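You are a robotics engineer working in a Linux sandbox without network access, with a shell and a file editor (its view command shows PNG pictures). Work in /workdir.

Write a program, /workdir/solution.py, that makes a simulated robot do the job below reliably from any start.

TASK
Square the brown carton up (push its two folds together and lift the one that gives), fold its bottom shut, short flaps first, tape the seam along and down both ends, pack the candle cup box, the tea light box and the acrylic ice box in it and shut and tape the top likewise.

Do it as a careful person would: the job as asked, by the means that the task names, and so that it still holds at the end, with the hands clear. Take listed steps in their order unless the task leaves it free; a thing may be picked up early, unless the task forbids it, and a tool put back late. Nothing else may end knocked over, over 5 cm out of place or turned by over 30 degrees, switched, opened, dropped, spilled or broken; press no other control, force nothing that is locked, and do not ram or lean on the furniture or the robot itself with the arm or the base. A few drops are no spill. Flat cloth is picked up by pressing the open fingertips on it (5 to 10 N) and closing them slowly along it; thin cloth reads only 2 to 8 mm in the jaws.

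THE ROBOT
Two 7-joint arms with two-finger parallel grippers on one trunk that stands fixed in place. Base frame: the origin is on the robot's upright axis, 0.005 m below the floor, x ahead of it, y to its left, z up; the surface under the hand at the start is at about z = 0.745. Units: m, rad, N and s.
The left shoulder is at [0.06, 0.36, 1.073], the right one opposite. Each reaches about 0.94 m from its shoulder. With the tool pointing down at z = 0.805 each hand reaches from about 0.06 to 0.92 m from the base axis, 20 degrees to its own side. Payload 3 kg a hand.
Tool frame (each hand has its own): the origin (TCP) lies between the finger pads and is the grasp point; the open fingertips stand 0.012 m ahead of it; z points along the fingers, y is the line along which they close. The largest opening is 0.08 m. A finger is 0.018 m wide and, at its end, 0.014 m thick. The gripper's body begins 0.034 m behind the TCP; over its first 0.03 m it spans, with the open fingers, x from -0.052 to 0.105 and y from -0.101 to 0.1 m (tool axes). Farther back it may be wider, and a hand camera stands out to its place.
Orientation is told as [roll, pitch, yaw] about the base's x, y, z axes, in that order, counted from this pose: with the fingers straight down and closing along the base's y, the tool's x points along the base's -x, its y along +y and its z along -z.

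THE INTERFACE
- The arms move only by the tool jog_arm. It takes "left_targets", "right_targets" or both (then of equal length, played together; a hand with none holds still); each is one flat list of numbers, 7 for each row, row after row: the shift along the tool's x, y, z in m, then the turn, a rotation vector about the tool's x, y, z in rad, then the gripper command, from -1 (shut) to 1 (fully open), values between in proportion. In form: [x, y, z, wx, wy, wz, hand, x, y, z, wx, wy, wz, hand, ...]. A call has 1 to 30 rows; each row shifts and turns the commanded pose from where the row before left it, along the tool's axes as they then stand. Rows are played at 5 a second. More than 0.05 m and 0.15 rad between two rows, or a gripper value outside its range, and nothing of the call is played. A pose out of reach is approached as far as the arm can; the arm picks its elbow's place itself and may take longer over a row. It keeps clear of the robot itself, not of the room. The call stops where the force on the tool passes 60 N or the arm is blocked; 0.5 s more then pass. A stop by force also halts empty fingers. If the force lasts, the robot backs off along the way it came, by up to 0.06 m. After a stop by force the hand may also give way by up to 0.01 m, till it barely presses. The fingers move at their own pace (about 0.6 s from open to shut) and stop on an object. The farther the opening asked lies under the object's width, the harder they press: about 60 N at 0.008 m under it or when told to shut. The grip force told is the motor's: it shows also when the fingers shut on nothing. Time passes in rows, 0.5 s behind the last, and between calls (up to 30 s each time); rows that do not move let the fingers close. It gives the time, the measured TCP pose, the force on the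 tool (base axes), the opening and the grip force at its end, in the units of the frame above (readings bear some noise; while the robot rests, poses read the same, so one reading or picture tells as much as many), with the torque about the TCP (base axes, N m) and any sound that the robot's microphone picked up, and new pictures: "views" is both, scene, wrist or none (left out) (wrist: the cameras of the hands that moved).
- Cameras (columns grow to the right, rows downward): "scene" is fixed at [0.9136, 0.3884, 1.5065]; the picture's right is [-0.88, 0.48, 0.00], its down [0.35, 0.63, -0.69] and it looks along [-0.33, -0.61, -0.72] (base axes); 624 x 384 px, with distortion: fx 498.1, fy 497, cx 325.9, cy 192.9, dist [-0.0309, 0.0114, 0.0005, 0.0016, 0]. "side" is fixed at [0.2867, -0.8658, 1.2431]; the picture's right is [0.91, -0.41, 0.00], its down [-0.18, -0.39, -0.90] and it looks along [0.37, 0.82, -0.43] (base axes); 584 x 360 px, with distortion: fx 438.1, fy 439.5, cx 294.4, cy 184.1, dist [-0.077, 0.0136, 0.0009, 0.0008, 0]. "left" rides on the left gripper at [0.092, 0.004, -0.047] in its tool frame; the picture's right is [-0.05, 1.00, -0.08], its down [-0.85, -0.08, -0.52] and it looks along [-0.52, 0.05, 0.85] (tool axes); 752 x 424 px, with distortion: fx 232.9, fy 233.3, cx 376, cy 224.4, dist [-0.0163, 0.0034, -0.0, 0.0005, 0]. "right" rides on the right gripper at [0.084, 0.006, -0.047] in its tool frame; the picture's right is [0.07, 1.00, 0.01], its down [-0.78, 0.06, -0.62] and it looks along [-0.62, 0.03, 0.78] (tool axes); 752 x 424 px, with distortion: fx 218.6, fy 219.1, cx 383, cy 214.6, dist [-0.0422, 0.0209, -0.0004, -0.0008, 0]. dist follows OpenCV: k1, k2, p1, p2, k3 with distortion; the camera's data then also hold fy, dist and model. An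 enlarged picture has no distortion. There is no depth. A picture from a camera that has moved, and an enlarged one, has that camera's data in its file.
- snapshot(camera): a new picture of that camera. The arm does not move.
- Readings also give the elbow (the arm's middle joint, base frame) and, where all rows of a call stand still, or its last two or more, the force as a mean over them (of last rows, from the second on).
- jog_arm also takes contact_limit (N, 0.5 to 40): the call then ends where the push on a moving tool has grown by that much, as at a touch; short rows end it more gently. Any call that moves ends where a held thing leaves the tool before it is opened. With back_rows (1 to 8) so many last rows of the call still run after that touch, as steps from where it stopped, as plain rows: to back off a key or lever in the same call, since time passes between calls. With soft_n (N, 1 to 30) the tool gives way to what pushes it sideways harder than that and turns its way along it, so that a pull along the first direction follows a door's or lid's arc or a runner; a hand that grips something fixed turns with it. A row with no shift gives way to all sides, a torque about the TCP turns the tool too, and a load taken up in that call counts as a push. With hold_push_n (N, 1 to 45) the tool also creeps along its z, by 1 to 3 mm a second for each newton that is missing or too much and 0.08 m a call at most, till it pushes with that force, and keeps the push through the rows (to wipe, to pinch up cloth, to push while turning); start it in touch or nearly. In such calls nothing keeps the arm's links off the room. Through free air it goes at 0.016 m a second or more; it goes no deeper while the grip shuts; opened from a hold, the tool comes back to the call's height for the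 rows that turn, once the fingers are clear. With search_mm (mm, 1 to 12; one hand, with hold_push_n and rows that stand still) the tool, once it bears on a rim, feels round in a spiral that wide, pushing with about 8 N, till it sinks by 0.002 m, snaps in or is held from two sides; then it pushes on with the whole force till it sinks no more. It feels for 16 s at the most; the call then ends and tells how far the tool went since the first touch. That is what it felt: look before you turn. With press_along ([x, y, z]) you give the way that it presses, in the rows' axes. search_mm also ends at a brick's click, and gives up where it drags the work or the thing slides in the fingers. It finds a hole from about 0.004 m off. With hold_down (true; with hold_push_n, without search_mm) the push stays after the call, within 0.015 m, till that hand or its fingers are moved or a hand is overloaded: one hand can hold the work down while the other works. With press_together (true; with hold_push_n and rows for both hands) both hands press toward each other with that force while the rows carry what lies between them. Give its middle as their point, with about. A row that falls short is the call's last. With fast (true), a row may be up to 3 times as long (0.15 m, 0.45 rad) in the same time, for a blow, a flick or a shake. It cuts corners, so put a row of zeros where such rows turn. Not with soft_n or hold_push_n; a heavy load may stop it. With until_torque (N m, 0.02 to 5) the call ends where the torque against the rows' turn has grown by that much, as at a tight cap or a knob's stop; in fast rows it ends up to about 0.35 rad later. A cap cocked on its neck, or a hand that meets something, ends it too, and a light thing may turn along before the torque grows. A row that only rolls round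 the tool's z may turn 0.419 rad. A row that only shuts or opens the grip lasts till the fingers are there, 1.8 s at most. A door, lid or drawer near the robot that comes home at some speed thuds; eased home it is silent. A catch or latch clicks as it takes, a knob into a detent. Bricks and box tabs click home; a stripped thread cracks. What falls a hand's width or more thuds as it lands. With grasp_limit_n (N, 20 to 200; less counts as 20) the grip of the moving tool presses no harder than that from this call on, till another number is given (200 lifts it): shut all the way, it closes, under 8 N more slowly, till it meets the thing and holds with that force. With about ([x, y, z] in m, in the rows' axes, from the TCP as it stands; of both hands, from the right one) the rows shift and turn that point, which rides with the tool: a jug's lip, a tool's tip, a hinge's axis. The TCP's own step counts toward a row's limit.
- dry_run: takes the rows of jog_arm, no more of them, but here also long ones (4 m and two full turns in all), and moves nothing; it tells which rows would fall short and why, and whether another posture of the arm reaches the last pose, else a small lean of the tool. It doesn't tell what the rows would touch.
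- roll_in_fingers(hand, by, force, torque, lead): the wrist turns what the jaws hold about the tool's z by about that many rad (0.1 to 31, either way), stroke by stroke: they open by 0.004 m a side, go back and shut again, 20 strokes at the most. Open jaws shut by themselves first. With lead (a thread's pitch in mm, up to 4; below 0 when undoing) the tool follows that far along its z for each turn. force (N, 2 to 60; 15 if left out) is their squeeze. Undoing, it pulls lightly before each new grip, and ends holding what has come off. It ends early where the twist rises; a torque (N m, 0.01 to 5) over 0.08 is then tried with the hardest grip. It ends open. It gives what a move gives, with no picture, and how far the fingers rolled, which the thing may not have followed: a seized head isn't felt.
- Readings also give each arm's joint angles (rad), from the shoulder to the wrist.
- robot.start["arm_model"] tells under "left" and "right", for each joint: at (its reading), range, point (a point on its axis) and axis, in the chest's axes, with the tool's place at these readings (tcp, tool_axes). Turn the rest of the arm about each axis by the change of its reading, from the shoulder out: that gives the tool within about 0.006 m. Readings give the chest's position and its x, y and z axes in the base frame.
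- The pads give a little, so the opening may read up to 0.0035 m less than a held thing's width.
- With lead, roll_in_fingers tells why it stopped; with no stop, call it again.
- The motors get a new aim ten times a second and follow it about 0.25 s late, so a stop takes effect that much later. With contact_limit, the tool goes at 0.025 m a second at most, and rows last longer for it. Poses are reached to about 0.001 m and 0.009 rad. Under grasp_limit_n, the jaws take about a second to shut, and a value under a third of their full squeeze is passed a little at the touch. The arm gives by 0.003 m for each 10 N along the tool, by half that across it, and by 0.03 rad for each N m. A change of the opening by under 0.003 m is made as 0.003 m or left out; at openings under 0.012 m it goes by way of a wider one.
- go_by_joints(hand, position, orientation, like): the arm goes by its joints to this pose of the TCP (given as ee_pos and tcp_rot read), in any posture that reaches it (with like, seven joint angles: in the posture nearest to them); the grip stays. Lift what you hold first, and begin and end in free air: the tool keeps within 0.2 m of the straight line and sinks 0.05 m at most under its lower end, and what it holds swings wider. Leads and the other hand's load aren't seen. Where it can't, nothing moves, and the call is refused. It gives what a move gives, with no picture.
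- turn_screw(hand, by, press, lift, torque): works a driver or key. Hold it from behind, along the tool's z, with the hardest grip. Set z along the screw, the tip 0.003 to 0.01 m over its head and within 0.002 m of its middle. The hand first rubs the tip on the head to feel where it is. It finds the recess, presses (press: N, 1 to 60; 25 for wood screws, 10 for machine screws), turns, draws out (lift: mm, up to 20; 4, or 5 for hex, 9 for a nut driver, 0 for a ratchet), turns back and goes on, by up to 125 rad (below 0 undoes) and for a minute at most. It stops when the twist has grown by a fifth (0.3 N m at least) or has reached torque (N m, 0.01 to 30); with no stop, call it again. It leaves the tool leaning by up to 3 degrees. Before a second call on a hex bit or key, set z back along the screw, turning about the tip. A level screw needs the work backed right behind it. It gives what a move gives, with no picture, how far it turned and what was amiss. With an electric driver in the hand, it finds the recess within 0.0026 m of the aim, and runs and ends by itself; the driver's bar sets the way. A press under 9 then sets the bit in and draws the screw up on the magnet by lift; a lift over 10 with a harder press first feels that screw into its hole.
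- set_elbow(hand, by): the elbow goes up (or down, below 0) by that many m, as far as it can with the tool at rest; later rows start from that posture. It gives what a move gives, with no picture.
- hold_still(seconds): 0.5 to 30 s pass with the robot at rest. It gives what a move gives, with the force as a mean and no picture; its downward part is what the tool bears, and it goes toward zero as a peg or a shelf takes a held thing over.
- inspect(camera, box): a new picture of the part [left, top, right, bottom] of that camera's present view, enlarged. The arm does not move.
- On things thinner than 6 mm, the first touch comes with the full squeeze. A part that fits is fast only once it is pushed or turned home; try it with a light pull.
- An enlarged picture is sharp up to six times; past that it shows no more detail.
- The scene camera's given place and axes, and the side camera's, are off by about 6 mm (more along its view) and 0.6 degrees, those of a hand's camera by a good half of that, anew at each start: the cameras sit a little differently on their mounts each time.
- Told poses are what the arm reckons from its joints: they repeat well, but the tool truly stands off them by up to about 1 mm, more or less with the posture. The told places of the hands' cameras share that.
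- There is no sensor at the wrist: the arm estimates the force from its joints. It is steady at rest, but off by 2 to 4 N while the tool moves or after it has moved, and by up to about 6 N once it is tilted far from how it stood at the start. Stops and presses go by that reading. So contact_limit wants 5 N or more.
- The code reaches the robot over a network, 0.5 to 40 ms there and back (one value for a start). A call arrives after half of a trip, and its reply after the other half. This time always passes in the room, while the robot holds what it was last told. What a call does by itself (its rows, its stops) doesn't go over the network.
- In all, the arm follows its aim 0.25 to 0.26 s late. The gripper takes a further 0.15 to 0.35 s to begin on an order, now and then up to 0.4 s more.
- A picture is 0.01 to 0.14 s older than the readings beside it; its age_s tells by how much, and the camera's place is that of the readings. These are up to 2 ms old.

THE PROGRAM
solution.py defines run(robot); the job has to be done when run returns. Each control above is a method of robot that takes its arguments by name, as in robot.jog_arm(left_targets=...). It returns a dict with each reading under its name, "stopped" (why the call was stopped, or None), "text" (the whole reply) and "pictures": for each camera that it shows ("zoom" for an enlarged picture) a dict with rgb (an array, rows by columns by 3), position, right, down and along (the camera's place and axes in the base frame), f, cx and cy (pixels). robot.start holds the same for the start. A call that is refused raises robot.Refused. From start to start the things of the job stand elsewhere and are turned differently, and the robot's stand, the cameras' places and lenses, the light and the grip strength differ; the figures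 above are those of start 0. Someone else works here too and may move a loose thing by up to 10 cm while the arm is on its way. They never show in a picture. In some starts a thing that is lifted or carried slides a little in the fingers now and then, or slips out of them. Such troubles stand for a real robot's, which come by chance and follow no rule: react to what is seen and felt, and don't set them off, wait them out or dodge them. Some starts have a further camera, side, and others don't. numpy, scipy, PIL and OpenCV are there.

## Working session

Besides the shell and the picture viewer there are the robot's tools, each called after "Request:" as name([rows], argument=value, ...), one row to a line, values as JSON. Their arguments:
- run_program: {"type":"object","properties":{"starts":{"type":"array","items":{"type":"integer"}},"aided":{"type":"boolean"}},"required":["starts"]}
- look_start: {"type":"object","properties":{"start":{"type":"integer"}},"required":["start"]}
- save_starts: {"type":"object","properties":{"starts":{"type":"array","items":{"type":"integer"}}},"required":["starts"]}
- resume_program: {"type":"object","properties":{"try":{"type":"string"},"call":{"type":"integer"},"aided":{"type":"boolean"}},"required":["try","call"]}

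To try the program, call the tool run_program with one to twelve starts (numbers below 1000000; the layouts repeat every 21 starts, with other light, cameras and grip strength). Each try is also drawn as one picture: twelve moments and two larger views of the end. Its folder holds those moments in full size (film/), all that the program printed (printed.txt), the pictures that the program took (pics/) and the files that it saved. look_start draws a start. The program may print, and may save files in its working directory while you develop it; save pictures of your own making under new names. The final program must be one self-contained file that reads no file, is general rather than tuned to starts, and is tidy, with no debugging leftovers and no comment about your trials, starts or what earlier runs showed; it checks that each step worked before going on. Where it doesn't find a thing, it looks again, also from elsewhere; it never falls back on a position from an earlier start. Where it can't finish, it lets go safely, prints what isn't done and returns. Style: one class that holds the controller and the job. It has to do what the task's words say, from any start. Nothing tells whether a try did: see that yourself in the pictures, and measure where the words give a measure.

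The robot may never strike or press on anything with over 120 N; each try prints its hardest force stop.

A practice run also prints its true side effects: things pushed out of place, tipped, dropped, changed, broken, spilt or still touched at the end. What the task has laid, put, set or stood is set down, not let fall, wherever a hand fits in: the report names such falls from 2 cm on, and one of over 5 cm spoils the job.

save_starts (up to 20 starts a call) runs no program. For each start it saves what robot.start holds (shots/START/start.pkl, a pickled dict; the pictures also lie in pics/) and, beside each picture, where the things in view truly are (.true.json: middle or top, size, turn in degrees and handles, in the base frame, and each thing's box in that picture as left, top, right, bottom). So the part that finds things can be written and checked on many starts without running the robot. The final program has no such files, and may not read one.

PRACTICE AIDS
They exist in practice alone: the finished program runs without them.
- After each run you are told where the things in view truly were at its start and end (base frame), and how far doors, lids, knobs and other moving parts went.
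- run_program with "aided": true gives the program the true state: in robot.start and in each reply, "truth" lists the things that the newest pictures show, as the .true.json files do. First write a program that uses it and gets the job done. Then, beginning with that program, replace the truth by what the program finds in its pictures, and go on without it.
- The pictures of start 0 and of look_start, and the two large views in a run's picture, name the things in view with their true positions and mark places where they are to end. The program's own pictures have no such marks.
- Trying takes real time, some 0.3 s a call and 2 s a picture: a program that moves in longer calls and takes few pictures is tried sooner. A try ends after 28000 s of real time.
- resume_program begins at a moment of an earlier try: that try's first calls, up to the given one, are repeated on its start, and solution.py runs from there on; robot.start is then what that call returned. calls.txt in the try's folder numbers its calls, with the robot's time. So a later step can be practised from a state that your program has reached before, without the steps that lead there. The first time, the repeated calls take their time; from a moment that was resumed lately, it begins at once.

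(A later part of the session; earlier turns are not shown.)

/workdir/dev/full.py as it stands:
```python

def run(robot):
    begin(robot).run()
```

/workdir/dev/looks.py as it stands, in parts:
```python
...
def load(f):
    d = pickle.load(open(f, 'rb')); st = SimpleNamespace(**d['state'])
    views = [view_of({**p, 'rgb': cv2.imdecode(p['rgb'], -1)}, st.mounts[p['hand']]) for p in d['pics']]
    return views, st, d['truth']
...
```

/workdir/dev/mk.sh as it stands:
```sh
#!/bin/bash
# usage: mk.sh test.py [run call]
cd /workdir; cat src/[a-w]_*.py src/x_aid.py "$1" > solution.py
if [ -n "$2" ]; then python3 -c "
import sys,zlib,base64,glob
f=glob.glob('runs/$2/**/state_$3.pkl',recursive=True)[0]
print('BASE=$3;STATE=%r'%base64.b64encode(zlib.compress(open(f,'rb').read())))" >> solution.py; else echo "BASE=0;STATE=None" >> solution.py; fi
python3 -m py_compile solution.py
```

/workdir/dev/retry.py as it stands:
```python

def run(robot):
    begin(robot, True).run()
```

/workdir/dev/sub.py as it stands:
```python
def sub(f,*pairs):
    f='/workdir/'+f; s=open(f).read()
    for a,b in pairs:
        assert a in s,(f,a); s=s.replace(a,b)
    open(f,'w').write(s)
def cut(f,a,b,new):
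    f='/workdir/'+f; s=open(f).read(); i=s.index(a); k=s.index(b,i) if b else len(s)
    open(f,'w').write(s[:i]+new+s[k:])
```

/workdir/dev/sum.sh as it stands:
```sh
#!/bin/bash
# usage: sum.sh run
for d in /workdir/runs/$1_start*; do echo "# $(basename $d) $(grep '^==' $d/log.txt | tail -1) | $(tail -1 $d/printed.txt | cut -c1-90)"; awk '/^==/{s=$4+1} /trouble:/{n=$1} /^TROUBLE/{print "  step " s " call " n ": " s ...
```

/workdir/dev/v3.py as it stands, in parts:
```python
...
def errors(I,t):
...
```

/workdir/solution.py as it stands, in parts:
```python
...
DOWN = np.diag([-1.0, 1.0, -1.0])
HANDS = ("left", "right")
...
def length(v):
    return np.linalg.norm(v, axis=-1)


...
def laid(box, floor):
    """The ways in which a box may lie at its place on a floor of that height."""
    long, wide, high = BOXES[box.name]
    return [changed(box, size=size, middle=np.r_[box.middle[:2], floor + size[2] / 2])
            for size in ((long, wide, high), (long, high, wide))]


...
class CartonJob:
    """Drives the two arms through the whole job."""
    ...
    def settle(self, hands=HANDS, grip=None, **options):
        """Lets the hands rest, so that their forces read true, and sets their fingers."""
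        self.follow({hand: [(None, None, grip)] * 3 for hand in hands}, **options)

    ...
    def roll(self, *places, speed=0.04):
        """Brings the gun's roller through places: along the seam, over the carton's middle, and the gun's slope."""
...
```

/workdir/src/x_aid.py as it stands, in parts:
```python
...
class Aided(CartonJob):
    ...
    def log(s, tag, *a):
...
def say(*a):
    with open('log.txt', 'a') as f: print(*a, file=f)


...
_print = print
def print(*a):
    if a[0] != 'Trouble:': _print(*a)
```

Request:
run_program(starts=[1,2,4,10,13,14], aided=true)

```text
start 1: the program crashed; ended at 45 s after 11 calls; force stops 0; side effects: none; picture: runs/064_start1/film.png
truly, at the start (base frame, m): brown carton middle [0.579, -0.194, 0.749], turned -60.0 degrees; candle cup box middle [0.466, -0.067, 0.769], turned 30.0 degrees; brown carton inside top [0.54, -0.216, 0.819], turned -60.0 degrees; tea light box middle [0.59, 0.057, 0.767], turned 138.0 degrees; acrylic ice box middle [0.683, -0.035, 0.768], turned 132.0 degrees; brown carton back bottom flap middle [0.574, -0.353, 0.758], turned to 0.0 degrees (shut 90.0, open 0.0); brown carton right bottom flap middle [0.591, -0.375, 0.752], turned to -0.0 degrees (shut 90.0, open 0.0); brown carton front bottom flap middle [0.505, -0.237, 0.749], turned to 0.0 degrees (shut 90.0, open 0.0); brown carton back wall middle [0.647, -0.31, 0.758], turned to 178.0 degrees (shut 90.0, open 0.0); brown carton right wall middle [0.661, -0.334, 0.752], turned to 2.0 degrees (shut 90.0, open 0.0); brown carton left bottom flap middle [0.495, -0.211, 0.756], turned to 0.0 degrees (shut 90.0, open 0.0); brown carton left wall middle [0.565, -0.17, 0.756], turned to 2.0 degrees (shut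 90.0, open 0.0); brown carton left top flap middle [0.635, -0.129, 0.756], turned to 0.0 degrees (shut 90.0, open 0.0); brown carton back top flap middle [0.72, -0.267, 0.758], turned to 0.0 degrees (shut 90.0, open 0.0); brown carton right top flap middle [0.731, -0.293, 0.752], turned to -0.0 degrees (shut 90.0, open 0.0); brown carton front top flap middle [0.652, -0.151, 0.749], turned to 0.0 degrees (shut 90.0, open 0.0)
truly, at the end (base frame, m): brown carton middle [0.579, -0.194, 0.749], turned -60.0 degrees; candle cup box middle [0.466, -0.067, 0.769], turned 30.0 degrees; brown carton inside top [0.54, -0.216, 0.819], turned -60.0 degrees; tea light box middle [0.59, 0.057, 0.767], turned 138.0 degrees; acrylic ice box middle [0.683, -0.035, 0.768], turned 132.0 degrees; brown carton left top flap middle [0.635, -0.129, 0.756], turned to 0.0 degrees (shut 90.0, open 0.0); brown carton left wall middle [0.565, -0.17, 0.756], turned to 2.0 degrees (shut 90.0, open 0.0); brown carton front top flap middle [0.652, -0.151, 0.749], turned to 0.0 degrees (shut 90.0, open 0.0); brown carton left bottom flap middle [0.495, -0.211, 0.756], turned to 0.0 degrees (shut 90.0, open 0.0); brown carton front bottom flap middle [0.505, -0.237, 0.749], turned to 0.0 degrees (shut 90.0, open 0.0); brown carton back top flap middle [0.72, -0.267, 0.758], turned to 0.0 degrees (shut 90.0, open 0.0); brown carton back wall middle [0.647, -0.31, 0.758], turned to 178.0 degrees (shut 90.0, open 0.0); brown carton right top flap middle [0.731, -0.293, 0.752], turned to -0.0 degrees (shut 90.0, open 0.0); brown carton right wall middle [0.661, -0.334, 0.752], turned to 2.0 degrees (shut 90.0, open 0.0); brown carton back bottom flap middle [0.574, -0.353, 0.758], turned to 0.0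 degrees (shut 90.0, open 0.0); brown carton right bottom flap middle [0.591, -0.375, 0.752], turned to -0.0 degrees (shut 90.0, open 0.0)
truly, parts that move: brown carton back bottom flap turns from 90 (shut) to 0 (open) degrees: 0 at the start, 0 to 0 on the way, 0 at the end; brown carton right bottom flap turns from 90 (shut) to 0 (open) degrees: -0 at the start, -0 to -0 on the way, -0 at the end; brown carton front bottom flap turns from 90 (shut) to 0 (open) degrees: 0 at the start, 0 to 0 on the way, 0 at the end; brown carton back wall turns from 90 (shut) to 0 (open) degrees: 178 at the start, 178 to 178 on the way, 178 at the end; brown carton right wall turns from 90 (shut) to 0 (open) degrees: 2 at the start, 2 to 2 on the way, 2 at the end; brown carton left bottom flap turns from 90 (shut) to 0 (open) degrees: 0 at the start, 0 to 0 on the way, 0 at the end; brown carton left wall turns from 90 (shut) to 0 (open) degrees: 2 at the start, 2 to 2 on the way, 2 at the end; brown carton left top flap turns from 90 (shut) to 0 (open) degrees: 0 at the start, 0 to 0 on the way, 0 at the end
Traceback (most recent call last):
  File "solution.py", line 1615, in run
    begin(robot, True).run()
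    ~~~~~~~~~~~~~~~~~~~~~~^^
  File "solution.py", line 1497, in run
    self.insist(*step)
    ~~~~~~~~~~~^^^^^^^
  File "solution.py", line 1588, in insist
    CartonJob.insist(s, step, *a); s.done += 1
    ~~~~~~~~~~~~~~~~^^^^^^^^^^^^^
  File "solution.py", line 1464, in insist
    return step(*arguments)
  File "solution.py", line 836, in survey
    rise = self.touch_table(things) - self.table
           ~~~~~~~~~~~~~~~~^^^^^^^^
  File "solution.py", line 859, in touch_table
    require(not self.move({hand: (spot - UP * 0.02,)}, speed=0.012, contact_limit=6), "the table is not where it seems")
                ~~~~~~~~~^^^^^^^^^^^^^^^^^^^^^^^^^^^^^^^^^^^^^^^^^^^^^^^^^^^^^^^^^^^
  File "solution.py", line 749, in move
    return self.follow({hand: [stage[hand] for stage in stages] for hand in stages[0]}, **options)
           ~~~~~~~~~~~^^^^^^^^^^^^^^^^^^^^^^^^^^^^^^^^^^^^^^^^^^^^^^^^^^^^^^^^^^^^^^^^^^^^^^^^^^^^
  File "solution.py", line 737, in follow
    self.reading = self.robot.jog_arm(**targets, **options)
                   ~~~~~~~~~~~~~~~~~~^^^^^^^^^^^^^^^^^^^^^^
  File "solution.py", line 1524, in call
    if odd: say('  [%d]' % s.n, odd, *[np.round(o[h + '_joint angles'], 1) for h in HANDS if 'reach' in o['text'] and h + ' hand out' in o['text']])
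            ~~~^^^^^^^^^^^^^^^^^^^^^^^^^^^^^^^^^^^^^^^^^^^^^^^^^^^^^^^^^^^^^^^^^^^^^^^^^^^^^^^^^^^^^^^^^^^^^^^^^^^^^^^^^^^^^^^^^^^^^^^^^^^^^^^^^^^^^
  File "solution.py", line 1598, in say
    with open('log.txt', 'a') as f: print(*a, file=f)
                                    ~~~~~^^^^^^^^^^^^
TypeError: print() got an unexpected keyword argument 'file'

start 2: the program crashed; ended at 45 s after 11 calls; force stops 0; side effects: none; picture: runs/064_start2/film.png
truly, at the start (base frame, m): brown carton middle [0.657, -0.168, 0.742], turned -73.0 degrees; candle cup box middle [0.78, -0.039, 0.761], turned 122.0 degrees; brown carton inside top [0.614, -0.181, 0.811], turned -73.0 degrees; tea light box middle [0.46, -0.009, 0.759], turned 114.0 degrees; acrylic ice box middle [0.708, 0.13, 0.76], turned 111.0 degrees; brown carton back bottom flap middle [0.614, -0.322, 0.75], turned to 0.0 degrees (shut 90.0, open 0.0); brown carton front bottom flap middle [0.575, -0.193, 0.742], turned to 0.0 degrees (shut 90.0, open 0.0); brown carton right bottom flap middle [0.626, -0.347, 0.744], turned to -0.0 degrees (shut 90.0, open 0.0); brown carton left bottom flap middle [0.571, -0.165, 0.748], turned to 0.0 degrees (shut 90.0, open 0.0); brown carton back wall middle [0.696, -0.298, 0.75], turned to 178.0 degrees (shut 90.0, open 0.0); brown carton right wall middle [0.704, -0.324, 0.744], turned to 2.0 degrees (shut 90.0, open 0.0); brown carton left wall middle [0.649, -0.142, 0.748], turned to 2.0 degrees (shut 90.0, open 0.0); brown carton back top flap middle [0.777, -0.273, 0.75], turned to 0.0 degrees (shut 90.0, open 0.0); brown carton right top flap middle [0.781, -0.301, 0.744], turned to -0.0 degrees (shut 90.0, open 0.0); brown carton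 left top flap middle [0.727, -0.119, 0.748], turned to 0.0 degrees (shut 90.0, open 0.0); brown carton front top flap middle [0.738, -0.144, 0.742], turned to 0.0 degrees (shut 90.0, open 0.0)
truly, at the end (base frame, m): brown carton middle [0.657, -0.168, 0.742], turned -73.0 degrees; candle cup box middle [0.78, -0.039, 0.761], turned 122.0 degrees; brown carton inside top [0.614, -0.181, 0.811], turned -73.0 degrees; tea light box middle [0.46, -0.009, 0.759], turned 114.0 degrees; acrylic ice box middle [0.708, 0.13, 0.76], turned 111.0 degrees; brown carton left bottom flap middle [0.571, -0.165, 0.748], turned to 0.0 degrees (shut 90.0, open 0.0); brown carton left wall middle [0.649, -0.142, 0.748], turned to 2.0 degrees (shut 90.0, open 0.0); brown carton front bottom flap middle [0.575, -0.193, 0.742], turned to 0.0 degrees (shut 90.0, open 0.0); brown carton left top flap middle [0.727, -0.119, 0.748], turned to 0.0 degrees (shut 90.0, open 0.0); brown carton front top flap middle [0.738, -0.144, 0.742], turned to 0.0 degrees (shut 90.0, open 0.0); brown carton back bottom flap middle [0.614, -0.322, 0.75], turned to 0.0 degrees (shut 90.0, open 0.0); brown carton back wall middle [0.696, -0.298, 0.75], turned to 178.0 degrees (shut 90.0, open 0.0); brown carton right bottom flap middle [0.626, -0.347, 0.744], turned to -0.0 degrees (shut 90.0, open 0.0); brown carton back top flap middle [0.777, -0.273, 0.75], turned to 0.0 degrees (shut 90.0, open 0.0); brown carton right wall middle [0.704, -0.324, 0.744], turned to 2.0 degrees (shut 90.0, open 0.0); brown carton right top flap middle [0.781, -0.301, 0.744], turned to -0.0 degrees (shut 90.0, open 0.0)
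truly, parts that move: brown carton back bottom flap turns from 90 (shut) to 0 (open) degrees: 0 at the start, 0 to 0 on the way, 0 at the end; brown carton front bottom flap turns from 90 (shut) to 0 (open) degrees: 0 at the start, 0 to 0 on the way, 0 at the end; brown carton right bottom flap turns from 90 (shut) to 0 (open) degrees: -0 at the start, -0 to -0 on the way, -0 at the end; brown carton left bottom flap turns from 90 (shut) to 0 (open) degrees: 0 at the start, 0 to 0 on the way, 0 at the end; brown carton back wall turns from 90 (shut) to 0 (open) degrees: 178 at the start, 178 to 178 on the way, 178 at the end; brown carton right wall turns from 90 (shut) to 0 (open) degrees: 2 at the start, 2 to 2 on the way, 2 at the end; brown carton left wall turns from 90 (shut) to 0 (open) degrees: 2 at the start, 2 to 2 on the way, 2 at the end; brown carton back top flap turns from 90 (shut) to 0 (open) degrees: 0 at the start, 0 to 0 on the way, 0 at the end
Traceback (most recent call last):
  File "solution.py", line 1615, in run
    begin(robot, True).run()
    ~~~~~~~~~~~~~~~~~~~~~~^^
  File "solution.py", line 1497, in run
    self.insist(*step)
    ~~~~~~~~~~~^^^^^^^
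  File "solution.py", line 1588, in insist
    CartonJob.insist(s, step, *a); s.done += 1
    ~~~~~~~~~~~~~~~~^^^^^^^^^^^^^
  File "solution.py", line 1464, in insist
    return step(*arguments)
  File "solution.py", line 836, in survey
    rise = self.touch_table(things) - self.table
           ~~~~~~~~~~~~~~~~^^^^^^^^
  File "solution.py", line 859, in touch_table
    require(not self.move({hand: (spot - UP * 0.02,)}, speed=0.012, contact_limit=6), "the table is not where it seems")
                ~~~~~~~~~^^^^^^^^^^^^^^^^^^^^^^^^^^^^^^^^^^^^^^^^^^^^^^^^^^^^^^^^^^^
  File "solution.py", line 749, in move
    return self.follow({hand: [stage[hand] for stage in stages] for hand in stages[0]}, **options)
           ~~~~~~~~~~~^^^^^^^^^^^^^^^^^^^^^^^^^^^^^^^^^^^^^^^^^^^^^^^^^^^^^^^^^^^^^^^^^^^^^^^^^^^^
  File "solution.py", line 737, in follow
    self.reading = self.robot.jog_arm(**targets, **options)
                   ~~~~~~~~~~~~~~~~~~^^^^^^^^^^^^^^^^^^^^^^
  File "solution.py", line 1524, in call
    if odd: say('  [%d]' % s.n, odd, *[np.round(o[h + '_joint angles'], 1) for h in HANDS if 'reach' in o['text'] and h + ' hand out' in o['text']])
            ~~~^^^^^^^^^^^^^^^^^^^^^^^^^^^^^^^^^^^^^^^^^^^^^^^^^^^^^^^^^^^^^^^^^^^^^^^^^^^^^^^^^^^^^^^^^^^^^^^^^^^^^^^^^^^^^^^^^^^^^^^^^^^^^^^^^^^^^
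  File "solution.py", line 1598, in say
    with open('log.txt', 'a') as f: print(*a, file=f)
                                    ~~~~~^^^^^^^^^^^^
TypeError: print() got an unexpected keyword argument 'file'

start 4: the program crashed; ended at 45 s after 11 calls; force stops 0; side effects: none; picture: runs/064_start4/film.png
truly, at the start (base frame, m): brown carton middle [0.67, -0.178, 0.747], turned -64.0 degrees; candle cup box middle [0.432, 0.028, 0.766], turned 99.0 degrees; brown carton inside top [0.63, -0.197, 0.816], turned -64.0 degrees; tea light box middle [0.557, 0.047, 0.764], turned -57.0 degrees; acrylic ice box middle [0.694, 0.132, 0.765], turned -83.0 degrees; brown carton back bottom flap middle [0.653, -0.336, 0.755], turned to 0.0 degrees (shut 90.0, open 0.0); brown carton front bottom flap middle [0.594, -0.215, 0.747], turned to 0.0 degrees (shut 90.0, open 0.0); brown carton right bottom flap middle [0.669, -0.359, 0.749], turned to -0.0 degrees (shut 90.0, open 0.0); brown carton left bottom flap middle [0.585, -0.189, 0.753], turned to 0.0 degrees (shut 90.0, open 0.0); brown carton back wall middle [0.73, -0.299, 0.755], turned to 178.0 degrees (shut 90.0, open 0.0); brown carton right wall middle [0.742, -0.324, 0.749], turned to 2.0 degrees (shut 90.0, open 0.0); brown carton left wall middle [0.658, -0.153, 0.753], turned to 2.0 degrees (shut 90.0, open 0.0); brown carton back top flap middle [0.806, -0.261, 0.755], turned to 0.0 degrees (shut 90.0, open 0.0); brown carton right top flap middle [0.815, -0.288, 0.749], turned to -0.0 degrees (shut 90.0, open 0.0); brown carton left top flap middle [0.731, -0.117, 0.753], turned to 0.0 degrees (shut 90.0, open 0.0); brown carton front top flap middle [0.747, -0.14, 0.747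], turned to 0.0 degrees (shut 90.0, open 0.0)
truly, at the end (base frame, m): brown carton middle [0.67, -0.178, 0.747], turned -64.0 degrees; candle cup box middle [0.432, 0.028, 0.766], turned 99.0 degrees; brown carton inside top [0.63, -0.197, 0.816], turned -64.0 degrees; tea light box middle [0.557, 0.047, 0.764], turned -57.0 degrees; acrylic ice box middle [0.694, 0.132, 0.765], turned -83.0 degrees; brown carton left bottom flap middle [0.585, -0.189, 0.753], turned to 0.0 degrees (shut 90.0, open 0.0); brown carton left wall middle [0.658, -0.153, 0.753], turned to 2.0 degrees (shut 90.0, open 0.0); brown carton front bottom flap middle [0.594, -0.215, 0.747], turned to 0.0 degrees (shut 90.0, open 0.0); brown carton left top flap middle [0.731, -0.117, 0.753], turned to 0.0 degrees (shut 90.0, open 0.0); brown carton front top flap middle [0.747, -0.14, 0.747], turned to 0.0 degrees (shut 90.0, open 0.0); brown carton back bottom flap middle [0.653, -0.336, 0.755], turned to 0.0 degrees (shut 90.0, open 0.0); brown carton back wall middle [0.73, -0.299, 0.755], turned to 178.0 degrees (shut 90.0, open 0.0); brown carton right bottom flap middle [0.669, -0.359, 0.749], turned to -0.0 degrees (shut 90.0, open 0.0); brown carton right wall middle [0.742, -0.324, 0.749], turned to 2.0 degrees (shut 90.0, open 0.0); brown carton back top flap middle [0.806, -0.261, 0.755], turned to 0.0 degrees (shut 90.0, open 0.0); brown carton right top flap middle [0.815, -0.288, 0.749], turned to -0.0 degrees (shut 90.0, open 0.0)
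truly, parts that move: brown carton back bottom flap turns from 90 (shut) to 0 (open) degrees: 0 at the start, 0 to 0 on the way, 0 at the end; brown carton front bottom flap turns from 90 (shut) to 0 (open) degrees: 0 at the start, 0 to 0 on the way, 0 at the end; brown carton right bottom flap turns from 90 (shut) to 0 (open) degrees: -0 at the start, -0 to -0 on the way, -0 at the end; brown carton left bottom flap turns from 90 (shut) to 0 (open) degrees: 0 at the start, 0 to 0 on the way, 0 at the end; brown carton back wall turns from 90 (shut) to 0 (open) degrees: 178 at the start, 178 to 178 on the way, 178 at the end; brown carton right wall turns from 90 (shut) to 0 (open) degrees: 2 at the start, 2 to 2 on the way, 2 at the end; brown carton left wall turns from 90 (shut) to 0 (open) degrees: 2 at the start, 2 to 2 on the way, 2 at the end; brown carton back top flap turns from 90 (shut) to 0 (open) degrees: 0 at the start, 0 to 0 on the way, 0 at the end
Traceback (most recent call last):
  File "solution.py", line 1615, in run
    begin(robot, True).run()
    ~~~~~~~~~~~~~~~~~~~~~~^^
  File "solution.py", line 1497, in run
    self.insist(*step)
    ~~~~~~~~~~~^^^^^^^
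  File "solution.py", line 1588, in insist
    CartonJob.insist(s, step, *a); s.done += 1
    ~~~~~~~~~~~~~~~~^^^^^^^^^^^^^
  File "solution.py", line 1464, in insist
    return step(*arguments)
  File "solution.py", line 836, in survey
    rise = self.touch_table(things) - self.table
           ~~~~~~~~~~~~~~~~^^^^^^^^
  File "solution.py", line 859, in touch_table
    require(not self.move({hand: (spot - UP * 0.02,)}, speed=0.012, contact_limit=6), "the table is not where it seems")
                ~~~~~~~~~^^^^^^^^^^^^^^^^^^^^^^^^^^^^^^^^^^^^^^^^^^^^^^^^^^^^^^^^^^^
  File "solution.py", line 749, in move
    return self.follow({hand: [stage[hand] for stage in stages] for hand in stages[0]}, **options)
           ~~~~~~~~~~~^^^^^^^^^^^^^^^^^^^^^^^^^^^^^^^^^^^^^^^^^^^^^^^^^^^^^^^^^^^^^^^^^^^^^^^^^^^^
  File "solution.py", line 737, in follow
    self.reading = self.robot.jog_arm(**targets, **options)
                   ~~~~~~~~~~~~~~~~~~^^^^^^^^^^^^^^^^^^^^^^
  File "solution.py", line 1524, in call
    if odd: say('  [%d]' % s.n, odd, *[np.round(o[h + '_joint angles'], 1) for h in HANDS if 'reach' in o['text'] and h + ' hand out' in o['text']])
            ~~~^^^^^^^^^^^^^^^^^^^^^^^^^^^^^^^^^^^^^^^^^^^^^^^^^^^^^^^^^^^^^^^^^^^^^^^^^^^^^^^^^^^^^^^^^^^^^^^^^^^^^^^^^^^^^^^^^^^^^^^^^^^^^^^^^^^^^
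  File "solution.py", line 1598, in say
    with open('log.txt', 'a') as f: print(*a, file=f)
                                    ~~~~~^^^^^^^^^^^^
TypeError: print() got an unexpected keyword argument 'file'

start 10: the program crashed; ended at 44 s after 11 calls; force stops 0; side effects: none; picture: runs/064_start10/film.png
truly, at the start (base frame, m): brown carton middle [0.656, 0.088, 0.733], turned 64.0 degrees; candle cup box middle [0.524, 0.375, 0.752], turned -117.0 degrees; brown carton inside top [0.696, 0.068, 0.802], turned 64.0 degrees; tea light box middle [0.417, 0.244, 0.75], turned -151.0 degrees; acrylic ice box middle [0.386, 0.137, 0.751], turned -33.0 degrees; brown carton back top flap middle [0.639, 0.247, 0.742], turned to 0.0 degrees (shut 90.0, open 0.0); brown carton back wall middle [0.716, 0.209, 0.742], turned to 178.0 degrees (shut 90.0, open 0.0); brown carton left wall middle [0.644, 0.063, 0.739], turned to 2.0 degrees (shut 90.0, open 0.0); brown carton left top flap middle [0.571, 0.099, 0.739], turned to 0.0 degrees (shut 90.0, open 0.0); brown carton left bottom flap middle [0.717, 0.027, 0.739], turned to 0.0 degrees (shut 90.0, open 0.0); brown carton front top flap middle [0.58, 0.125, 0.733], turned to 0.0 degrees (shut 90.0, open 0.0); brown carton front bottom flap middle [0.733, 0.05, 0.733], turned to 0.0 degrees (shut 90.0, open 0.0); brown carton right bottom flap middle [0.801, 0.198, 0.735], turned to -0.0 degrees (shut 90.0, open 0.0); leaflet middle [0.924, 0.389, 0.864], turned -19.0 degrees; brown carton back bottom flap middle [0.792, 0.172, 0.742], turned to 0.0 degrees (shut 90.0, open 0.0)
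truly, at the end (base frame, m): brown carton middle [0.656, 0.088, 0.733], turned 64.0 degrees; candle cup box middle [0.524, 0.375, 0.752], turned -117.0 degrees; brown carton inside top [0.696, 0.068, 0.802], turned 64.0 degrees; tea light box middle [0.417, 0.244, 0.75], turned -151.0 degrees; acrylic ice box middle [0.386, 0.137, 0.751], turned -33.0 degrees; brown carton front top flap middle [0.58, 0.125, 0.733], turned to 0.0 degrees (shut 90.0, open 0.0); brown carton left top flap middle [0.571, 0.099, 0.739], turned to 0.0 degrees (shut 90.0, open 0.0); brown carton back top flap middle [0.639, 0.247, 0.742], turned to 0.0 degrees (shut 90.0, open 0.0); brown carton left wall middle [0.644, 0.063, 0.739], turned to 2.0 degrees (shut 90.0, open 0.0); brown carton back wall middle [0.716, 0.209, 0.742], turned to 178.0 degrees (shut 90.0, open 0.0); brown carton left bottom flap middle [0.717, 0.027, 0.739], turned to 0.0 degrees (shut 90.0, open 0.0); brown carton front bottom flap middle [0.733, 0.05, 0.733], turned to 0.0 degrees (shut 90.0, open 0.0); brown carton back bottom flap middle [0.792, 0.172, 0.742], turned to 0.0 degrees (shut 90.0, open 0.0); brown carton right bottom flap middle [0.801, 0.198, 0.735], turned to -0.0 degrees (shut 90.0, open 0.0)
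truly, parts that move: brown carton back top flap turns from 90 (shut) to 0 (open) degrees: 0 at the start, 0 to 0 on the way, 0 at the end; brown carton back wall turns from 90 (shut) to 0 (open) degrees: 178 at the start, 178 to 178 on the way, 178 at the end; brown carton left wall turns from 90 (shut) to 0 (open) degrees: 2 at the start, 2 to 2 on the way, 2 at the end; brown carton left top flap turns from 90 (shut) to 0 (open) degrees: 0 at the start, 0 to 0 on the way, 0 at the end; brown carton left bottom flap turns from 90 (shut) to 0 (open) degrees: 0 at the start, 0 to 0 on the way, 0 at the end; brown carton front top flap turns from 90 (shut) to 0 (open) degrees: 0 at the start, 0 to 0 on the way, 0 at the end; brown carton front bottom flap turns from 90 (shut) to 0 (open) degrees: 0 at the start, 0 to 0 on the way, 0 at the end; brown carton right bottom flap turns from 90 (shut) to 0 (open) degrees: -0 at the start, -0 to -0 on the way, -0 at the end
Traceback (most recent call last):
  File "solution.py", line 1615, in run
    begin(robot, True).run()
    ~~~~~~~~~~~~~~~~~~~~~~^^
  File "solution.py", line 1497, in run
    self.insist(*step)
    ~~~~~~~~~~~^^^^^^^
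  File "solution.py", line 1588, in insist
    CartonJob.insist(s, step, *a); s.done += 1
    ~~~~~~~~~~~~~~~~^^^^^^^^^^^^^
  File "solution.py", line 1464, in insist
    return step(*arguments)
  File "solution.py", line 836, in survey
    rise = self.touch_table(things) - self.table
           ~~~~~~~~~~~~~~~~^^^^^^^^
  File "solution.py", line 859, in touch_table
    require(not self.move({hand: (spot - UP * 0.02,)}, speed=0.012, contact_limit=6), "the table is not where it seems")
                ~~~~~~~~~^^^^^^^^^^^^^^^^^^^^^^^^^^^^^^^^^^^^^^^^^^^^^^^^^^^^^^^^^^^
  File "solution.py", line 749, in move
    return self.follow({hand: [stage[hand] for stage in stages] for hand in stages[0]}, **options)
           ~~~~~~~~~~~^^^^^^^^^^^^^^^^^^^^^^^^^^^^^^^^^^^^^^^^^^^^^^^^^^^^^^^^^^^^^^^^^^^^^^^^^^^^
  File "solution.py", line 737, in follow
    self.reading = self.robot.jog_arm(**targets, **options)
                   ~~~~~~~~~~~~~~~~~~^^^^^^^^^^^^^^^^^^^^^^
  File "solution.py", line 1524, in call
    if odd: say('  [%d]' % s.n, odd, *[np.round(o[h + '_joint angles'], 1) for h in HANDS if 'reach' in o['text'] and h + ' hand out' in o['text']])
            ~~~^^^^^^^^^^^^^^^^^^^^^^^^^^^^^^^^^^^^^^^^^^^^^^^^^^^^^^^^^^^^^^^^^^^^^^^^^^^^^^^^^^^^^^^^^^^^^^^^^^^^^^^^^^^^^^^^^^^^^^^^^^^^^^^^^^^^^
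  File "solution.py", line 1598, in say
    with open('log.txt', 'a') as f: print(*a, file=f)
                                    ~~~~~^^^^^^^^^^^^
TypeError: print() got an unexpected keyword argument 'file'

start 13: the program crashed; ended at 45 s after 11 calls; force stops 0; side effects: none; picture: runs/064_start13/film.png
truly, at the start (base frame, m): brown carton middle [0.564, -0.093, 0.742], turned -14.0 degrees; candle cup box middle [0.702, 0.075, 0.762], turned 83.0 degrees; brown carton inside top [0.553, -0.136, 0.812], turned -14.0 degrees; tea light box middle [0.631, 0.121, 0.76], turned -104.0 degrees; acrylic ice box middle [0.488, 0.17, 0.761], turned 55.0 degrees; red tape gun middle [0.541, -0.353, 0.77], turned 57.0 degrees; brown carton left bottom flap middle [0.517, -0.165, 0.749], turned to 0.0 degrees (shut 90.0, open 0.0); brown carton front bottom flap middle [0.543, -0.175, 0.742], turned to 0.0 degrees (shut 90.0, open 0.0); brown carton back bottom flap middle [0.674, -0.209, 0.751], turned to 0.0 degrees (shut 90.0, open 0.0); brown carton left wall middle [0.537, -0.086, 0.749], turned to 2.0 degrees (shut 90.0, open 0.0); brown carton back wall middle [0.695, -0.126, 0.751], turned to 178.0 degrees (shut 90.0, open 0.0); brown carton front top flap middle [0.585, -0.01, 0.742], turned to 0.0 degrees (shut 90.0, open 0.0); brown carton left top flap middle [0.557, -0.007, 0.749], turned to 0.0 degrees (shut 90.0, open 0.0); brown carton back top flap middle [0.716, -0.044, 0.751], turned to 0.0 degrees (shut 90.0, open 0.0)
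truly, at the end (base frame, m): brown carton middle [0.564, -0.093, 0.742], turned -14.0 degrees; candle cup box middle [0.702, 0.075, 0.762], turned 83.0 degrees; brown carton inside top [0.553, -0.136, 0.812], turned -14.0 degrees; tea light box middle [0.631, 0.121, 0.76], turned -104.0 degrees; acrylic ice box middle [0.488, 0.17, 0.761], turned 55.0 degrees; brown carton left top flap middle [0.557, -0.007, 0.749], turned to 0.0 degrees (shut 90.0, open 0.0); brown carton front top flap middle [0.585, -0.01, 0.742], turned to 0.0 degrees (shut 90.0, open 0.0); brown carton left wall middle [0.537, -0.086, 0.749], turned to 2.0 degrees (shut 90.0, open 0.0); brown carton back top flap middle [0.716, -0.044, 0.751], turned to 0.0 degrees (shut 90.0, open 0.0); brown carton back wall middle [0.695, -0.126, 0.751], turned to 178.0 degrees (shut 90.0, open 0.0); brown carton left bottom flap middle [0.517, -0.165, 0.749], turned to 0.0 degrees (shut 90.0, open 0.0); brown carton front bottom flap middle [0.543, -0.175, 0.742], turned to 0.0 degrees (shut 90.0, open 0.0); brown carton back bottom flap middle [0.674, -0.209, 0.751], turned to 0.0 degrees (shut 90.0, open 0.0); red tape gun middle [0.541, -0.353, 0.77], turned 57.0 degrees
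truly, parts that move: brown carton left bottom flap turns from 90 (shut) to 0 (open) degrees: 0 at the start, 0 to 0 on the way, 0 at the end; brown carton front bottom flap turns from 90 (shut) to 0 (open) degrees: 0 at the start, 0 to 0 on the way, 0 at the end; brown carton back bottom flap turns from 90 (shut) to 0 (open) degrees: 0 at the start, 0 to 0 on the way, 0 at the end; brown carton left wall turns from 90 (shut) to 0 (open) degrees: 2 at the start, 2 to 2 on the way, 2 at the end; brown carton back wall turns from 90 (shut) to 0 (open) degrees: 178 at the start, 178 to 178 on the way, 178 at the end; brown carton front top flap turns from 90 (shut) to 0 (open) degrees: 0 at the start, 0 to 0 on the way, 0 at the end; brown carton left top flap turns from 90 (shut) to 0 (open) degrees: 0 at the start, 0 to 0 on the way, 0 at the end; brown carton back top flap turns from 90 (shut) to 0 (open) degrees: 0 at the start, 0 to 0 on the way, 0 at the end
Traceback (most recent call last):
  File "solution.py", line 1615, in run
    begin(robot, True).run()
    ~~~~~~~~~~~~~~~~~~~~~~^^
  File "solution.py", line 1497, in run
    self.insist(*step)
    ~~~~~~~~~~~^^^^^^^
  File "solution.py", line 1588, in insist
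    CartonJob.insist(s, step, *a); s.done += 1
    ~~~~~~~~~~~~~~~~^^^^^^^^^^^^^
  File "solution.py", line 1464, in insist
    return step(*arguments)
  File "solution.py", line 836, in survey
    rise = self.touch_table(things) - self.table
           ~~~~~~~~~~~~~~~~^^^^^^^^
  File "solution.py", line 859, in touch_table
    require(not self.move({hand: (spot - UP * 0.02,)}, speed=0.012, contact_limit=6), "the table is not where it seems")
                ~~~~~~~~~^^^^^^^^^^^^^^^^^^^^^^^^^^^^^^^^^^^^^^^^^^^^^^^^^^^^^^^^^^^
  File "solution.py", line 749, in move
    return self.follow({hand: [stage[hand] for stage in stages] for hand in stages[0]}, **options)
           ~~~~~~~~~~~^^^^^^^^^^^^^^^^^^^^^^^^^^^^^^^^^^^^^^^^^^^^^^^^^^^^^^^^^^^^^^^^^^^^^^^^^^^^
  File "solution.py", line 737, in follow
    self.reading = self.robot.jog_arm(**targets, **options)
                   ~~~~~~~~~~~~~~~~~~^^^^^^^^^^^^^^^^^^^^^^
  File "solution.py", line 1524, in call
    if odd: say('  [%d]' % s.n, odd, *[np.round(o[h + '_joint angles'], 1) for h in HANDS if 'reach' in o['text'] and h + ' hand out' in o['text']])
            ~~~^^^^^^^^^^^^^^^^^^^^^^^^^^^^^^^^^^^^^^^^^^^^^^^^^^^^^^^^^^^^^^^^^^^^^^^^^^^^^^^^^^^^^^^^^^^^^^^^^^^^^^^^^^^^^^^^^^^^^^^^^^^^^^^^^^^^^
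  File "solution.py", line 1598, in say
    with open('log.txt', 'a') as f: print(*a, file=f)
                                    ~~~~~^^^^^^^^^^^^
TypeError: print() got an unexpected keyword argument 'file'

start 14: the program crashed; ended at 42 s after 11 calls; force stops 0; side effects: none; picture: runs/064_start14/film.png
truly, at the start (base frame, m): brown carton middle [0.459, -0.099, 0.744], turned -120.0 degrees; candle cup box middle [0.45, 0.085, 0.764], turned 69.0 degrees; brown carton inside top [0.42, -0.077, 0.814], turned -120.0 degrees; tea light box middle [0.356, 0.135, 0.762], turned -171.0 degrees; acrylic ice box middle [0.643, 0.102, 0.763], turned -143.0 degrees; brown carton back top flap middle [0.464, -0.259, 0.753], turned to 0.0 degrees (shut 90.0, open 0.0); brown carton right top flap middle [0.446, -0.281, 0.747], turned to -0.0 degrees (shut 90.0, open 0.0); brown carton front top flap middle [0.532, -0.142, 0.744], turned to 0.0 degrees (shut 90.0, open 0.0); brown carton left top flap middle [0.543, -0.117, 0.751], turned to 0.0 degrees (shut 90.0, open 0.0); red tape gun middle [0.474, -0.435, 0.772], turned 13.0 degrees; brown carton back wall middle [0.39, -0.216, 0.753], turned to 178.0 degrees (shut 90.0, open 0.0); leaflet middle [0.835, -0.234, 0.875], turned -74.0 degrees; brown carton right wall middle [0.376, -0.24, 0.747], turned to 2.0 degrees (shut 90.0, open 0.0); brown carton left wall middle [0.473, -0.076, 0.751], turned to 2.0 degrees (shut 90.0, open 0.0); brown carton back bottom flap middle [0.317, -0.173, 0.753], turned to 0.0 degrees (shut 90.0, open 0.0); brown carton right bottom flap middle [0.306, -0.198, 0.747], turned to -0.0 degrees (shut 90.0, open 0.0)
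truly, at the end (base frame, m): brown carton middle [0.459, -0.099, 0.744], turned -120.0 degrees; candle cup box middle [0.45, 0.085, 0.764], turned 69.0 degrees; brown carton inside top [0.42, -0.077, 0.814], turned -120.0 degrees; tea light box middle [0.356, 0.135, 0.762], turned -171.0 degrees; acrylic ice box middle [0.643, 0.102, 0.763], turned -143.0 degrees; brown carton left wall middle [0.473, -0.076, 0.751], turned to 2.0 degrees (shut 90.0, open 0.0); brown carton left bottom flap middle [0.403, -0.034, 0.751], turned to 0.0 degrees (shut 90.0, open 0.0); brown carton left top flap middle [0.543, -0.117, 0.751], turned to 0.0 degrees (shut 90.0, open 0.0); brown carton front bottom flap middle [0.385, -0.056, 0.744], turned to 0.0 degrees (shut 90.0, open 0.0); brown carton front top flap middle [0.532, -0.142, 0.744], turned to 0.0 degrees (shut 90.0, open 0.0); brown carton back wall middle [0.39, -0.216, 0.753], turned to 178.0 degrees (shut 90.0, open 0.0); red tape gun middle [0.474, -0.435, 0.772], turned 13.0 degrees; brown carton back bottom flap middle [0.317, -0.173, 0.753], turned to 0.0 degrees (shut 90.0, open 0.0); brown carton back top flap middle [0.464, -0.259, 0.753], turned to 0.0 degrees (shut 90.0, open 0.0); brown carton right wall middle [0.376, -0.24, 0.747], turned to 2.0 degrees (shut 90.0, open 0.0); brown carton right bottom flap middle [0.306, -0.198, 0.747], turned to -0.0 degrees (shut 90.0, open 0.0)
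truly, parts that move: brown carton back top flap turns from 90 (shut) to 0 (open) degrees: 0 at the start, 0 to 0 on the way, 0 at the end; brown carton right top flap turns from 90 (shut) to 0 (open) degrees: -0 at the start, -0 to -0 on the way, -0 at the end; brown carton front top flap turns from 90 (shut) to 0 (open) degrees: 0 at the start, 0 to 0 on the way, 0 at the end; brown carton left top flap turns from 90 (shut) to 0 (open) degrees: 0 at the start, 0 to 0 on the way, 0 at the end; brown carton back wall turns from 90 (shut) to 0 (open) degrees: 178 at the start, 178 to 178 on the way, 178 at the end; brown carton right wall turns from 90 (shut) to 0 (open) degrees: 2 at the start, 2 to 2 on the way, 2 at the end; brown carton left wall turns from 90 (shut) to 0 (open) degrees: 2 at the start, 2 to 2 on the way, 2 at the end; brown carton back bottom flap turns from 90 (shut) to 0 (open) degrees: 0 at the start, 0 to 0 on the way, 0 at the end
Traceback (most recent call last):
  File "solution.py", line 1615, in run
    begin(robot, True).run()
    ~~~~~~~~~~~~~~~~~~~~~~^^
  File "solution.py", line 1497, in run
    self.insist(*step)
    ~~~~~~~~~~~^^^^^^^
  File "solution.py", line 1588, in insist
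    CartonJob.insist(s, step, *a); s.done += 1
    ~~~~~~~~~~~~~~~~^^^^^^^^^^^^^
  File "solution.py", line 1464, in insist
    return step(*arguments)
  File "solution.py", line 836, in survey
    rise = self.touch_table(things) - self.table
           ~~~~~~~~~~~~~~~~^^^^^^^^
  File "solution.py", line 859, in touch_table
    require(not self.move({hand: (spot - UP * 0.02,)}, speed=0.012, contact_limit=6), "the table is not where it seems")
                ~~~~~~~~~^^^^^^^^^^^^^^^^^^^^^^^^^^^^^^^^^^^^^^^^^^^^^^^^^^^^^^^^^^^
  File "solution.py", line 749, in move
    return self.follow({hand: [stage[hand] for stage in stages] for hand in stages[0]}, **options)
           ~~~~~~~~~~~^^^^^^^^^^^^^^^^^^^^^^^^^^^^^^^^^^^^^^^^^^^^^^^^^^^^^^^^^^^^^^^^^^^^^^^^^^^^
  File "solution.py", line 737, in follow
    self.reading = self.robot.jog_arm(**targets, **options)
                   ~~~~~~~~~~~~~~~~~~^^^^^^^^^^^^^^^^^^^^^^
  File "solution.py", line 1524, in call
    if odd: say('  [%d]' % s.n, odd, *[np.round(o[h + '_joint angles'], 1) for h in HANDS if 'reach' in o['text'] and h + ' hand out' in o['text']])
            ~~~^^^^^^^^^^^^^^^^^^^^^^^^^^^^^^^^^^^^^^^^^^^^^^^^^^^^^^^^^^^^^^^^^^^^^^^^^^^^^^^^^^^^^^^^^^^^^^^^^^^^^^^^^^^^^^^^^^^^^^^^^^^^^^^^^^^^^
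  File "solution.py", line 1598, in say
    with open('log.txt', 'a') as f: print(*a, file=f)
                                    ~~~~~^^^^^^^^^^^^
TypeError: print() got an unexpected keyword argument 'file'
```

```bash
cd /workdir; dev/sum.sh 064
```

```text
# 064_start1  | TypeError: print() got an unexpected keyword argument 'file'
# 064_start10  | TypeError: print() got an unexpected keyword argument 'file'
# 064_start13  | TypeError: print() got an unexpected keyword argument 'file'
# 064_start14  | TypeError: print() got an unexpected keyword argument 'file'
# 064_start2  | TypeError: print() got an unexpected keyword argument 'file'
# 064_start4  | TypeError: print() got an unexpected keyword argument 'file'
```

```bash
cd /workdir && cat > tmp/ed.py <<'EOF'
exec(open('/workdir/dev/sub.py').read())
sub('src/x_aid.py', ("def print(*a):\n    if a[0] != 'Trouble:': _print(*a)", """def print(*a, **k):
    if not (a and isinstance(a[0], str) and a[0] == 'Trouble:'): _print(*a, **k)
def guarded(job):
    try: job.run()
    except Exception as e: say('CRASH', traceback.format_exc()); print('CRASH', repr(e))"""))
EOF
python3 tmp/ed.py
printf '\ndef run(robot):\n    guarded(begin(robot))\n' > dev/full.py; printf '\ndef run(robot):\n    guarded(begin(robot, True))\n' > dev/retry.py
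cat > dev/smoke.py <<'EOF'
"""Runs solution.py against a kinematic stub (no physics, vision stubbed, checks off) to catch plain coding errors."""
import os, sys, pickle, glob
os.chdir('/workdir'); G = {'__name__': '__main__'}
S = pickle.load(open('data/scenes.pkl', 'rb'))[int((sys.argv + [4])[1])]; start = pickle.load(open(glob.glob('shots/*/start.pkl')[0], 'rb'))
exec(compile(open('solution.py').read(), 'solution.py', 'exec'))
os.makedirs('tmp/smoke', exist_ok=True); os.chdir('tmp/smoke'); os.system('rm -f *')
class Stub:
    class Refused(Exception): pass
    def __init__(s): s.start = {k: v for k, v in start.items() if k != 'truth'}; s.o = dict(s.start, stopped=None, text='snap'); s.n = 0
    def jog_arm(s, **k):
        s.o = o = dict(s.o); s.n += 1
        for h in HANDS:
            rows = np.reshape(k.get(h + '_targets', []), (-1, 7)); assert len(rows) <= 30
            p, R = np.array(o[h + '_ee_pos']), Rotation.from_euler('xyz', o[h + '_tcp_rot']).as_matrix() @ DOWN
            for r in rows:
                assert length(r[:3]) <= 0.05 and length(r[3:6]) <= 0.15 and abs(r[6]) <= 1, r
                p, R = p + R @ r[:3], R @ Rotation.from_rotvec(r[3:6]).as_matrix()
            o[h + '_ee_pos'], o[h + '_tcp_rot'] = p, Rotation.from_matrix(R @ DOWN).as_euler('xyz')
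        return o
    def __getattr__(s, k): return lambda **kw: s.o
def require(c, t): pass
_locate = locate
def locate(views, item, *a, **k):
    if item.name == 'leaflet': vars(item).update(vars(S[1][5]))
    return 0.9
def fit(*a, **k): return 0.9
def line_support(*a): return 0.1
def table_edges(*a): return list(S[2])
def seen_fold(v, c, i): return c.folds[i]
def make_out(s, views):
    s.table = S[0]; s.boxes = [laid(b, s.table)[0] for b in S[1][:3]]; s.carton, s.gun = S[1][3:5]; return []
CartonJob.make_out = make_out; _tt = CartonJob.touch_table
CartonJob.touch_table = lambda s, t: (_tt(s, t), S[0])[1]
CartonJob.feel = lambda s, place, normal: (s.roll(place), 0.0)[1]
CartonJob.look = lambda s, hands=HANDS: (s.settle(hands), [])[1]
r = Stub(); run(r); print(r.n, 'calls'); os.system('grep -A30 "CRASH\\|TROUBLE" log.txt 2>/dev/null | tail -12 | cut -c1-200')
EOF
dev/mk.sh dev/retry.py; time OMP_NUM_THREADS=1 python3 dev/smoke.py
```

```text
The carton is packed, shut and taped.
448 calls
real	0m24.873s
user	0m24.211s
sys	0m0.488s
```

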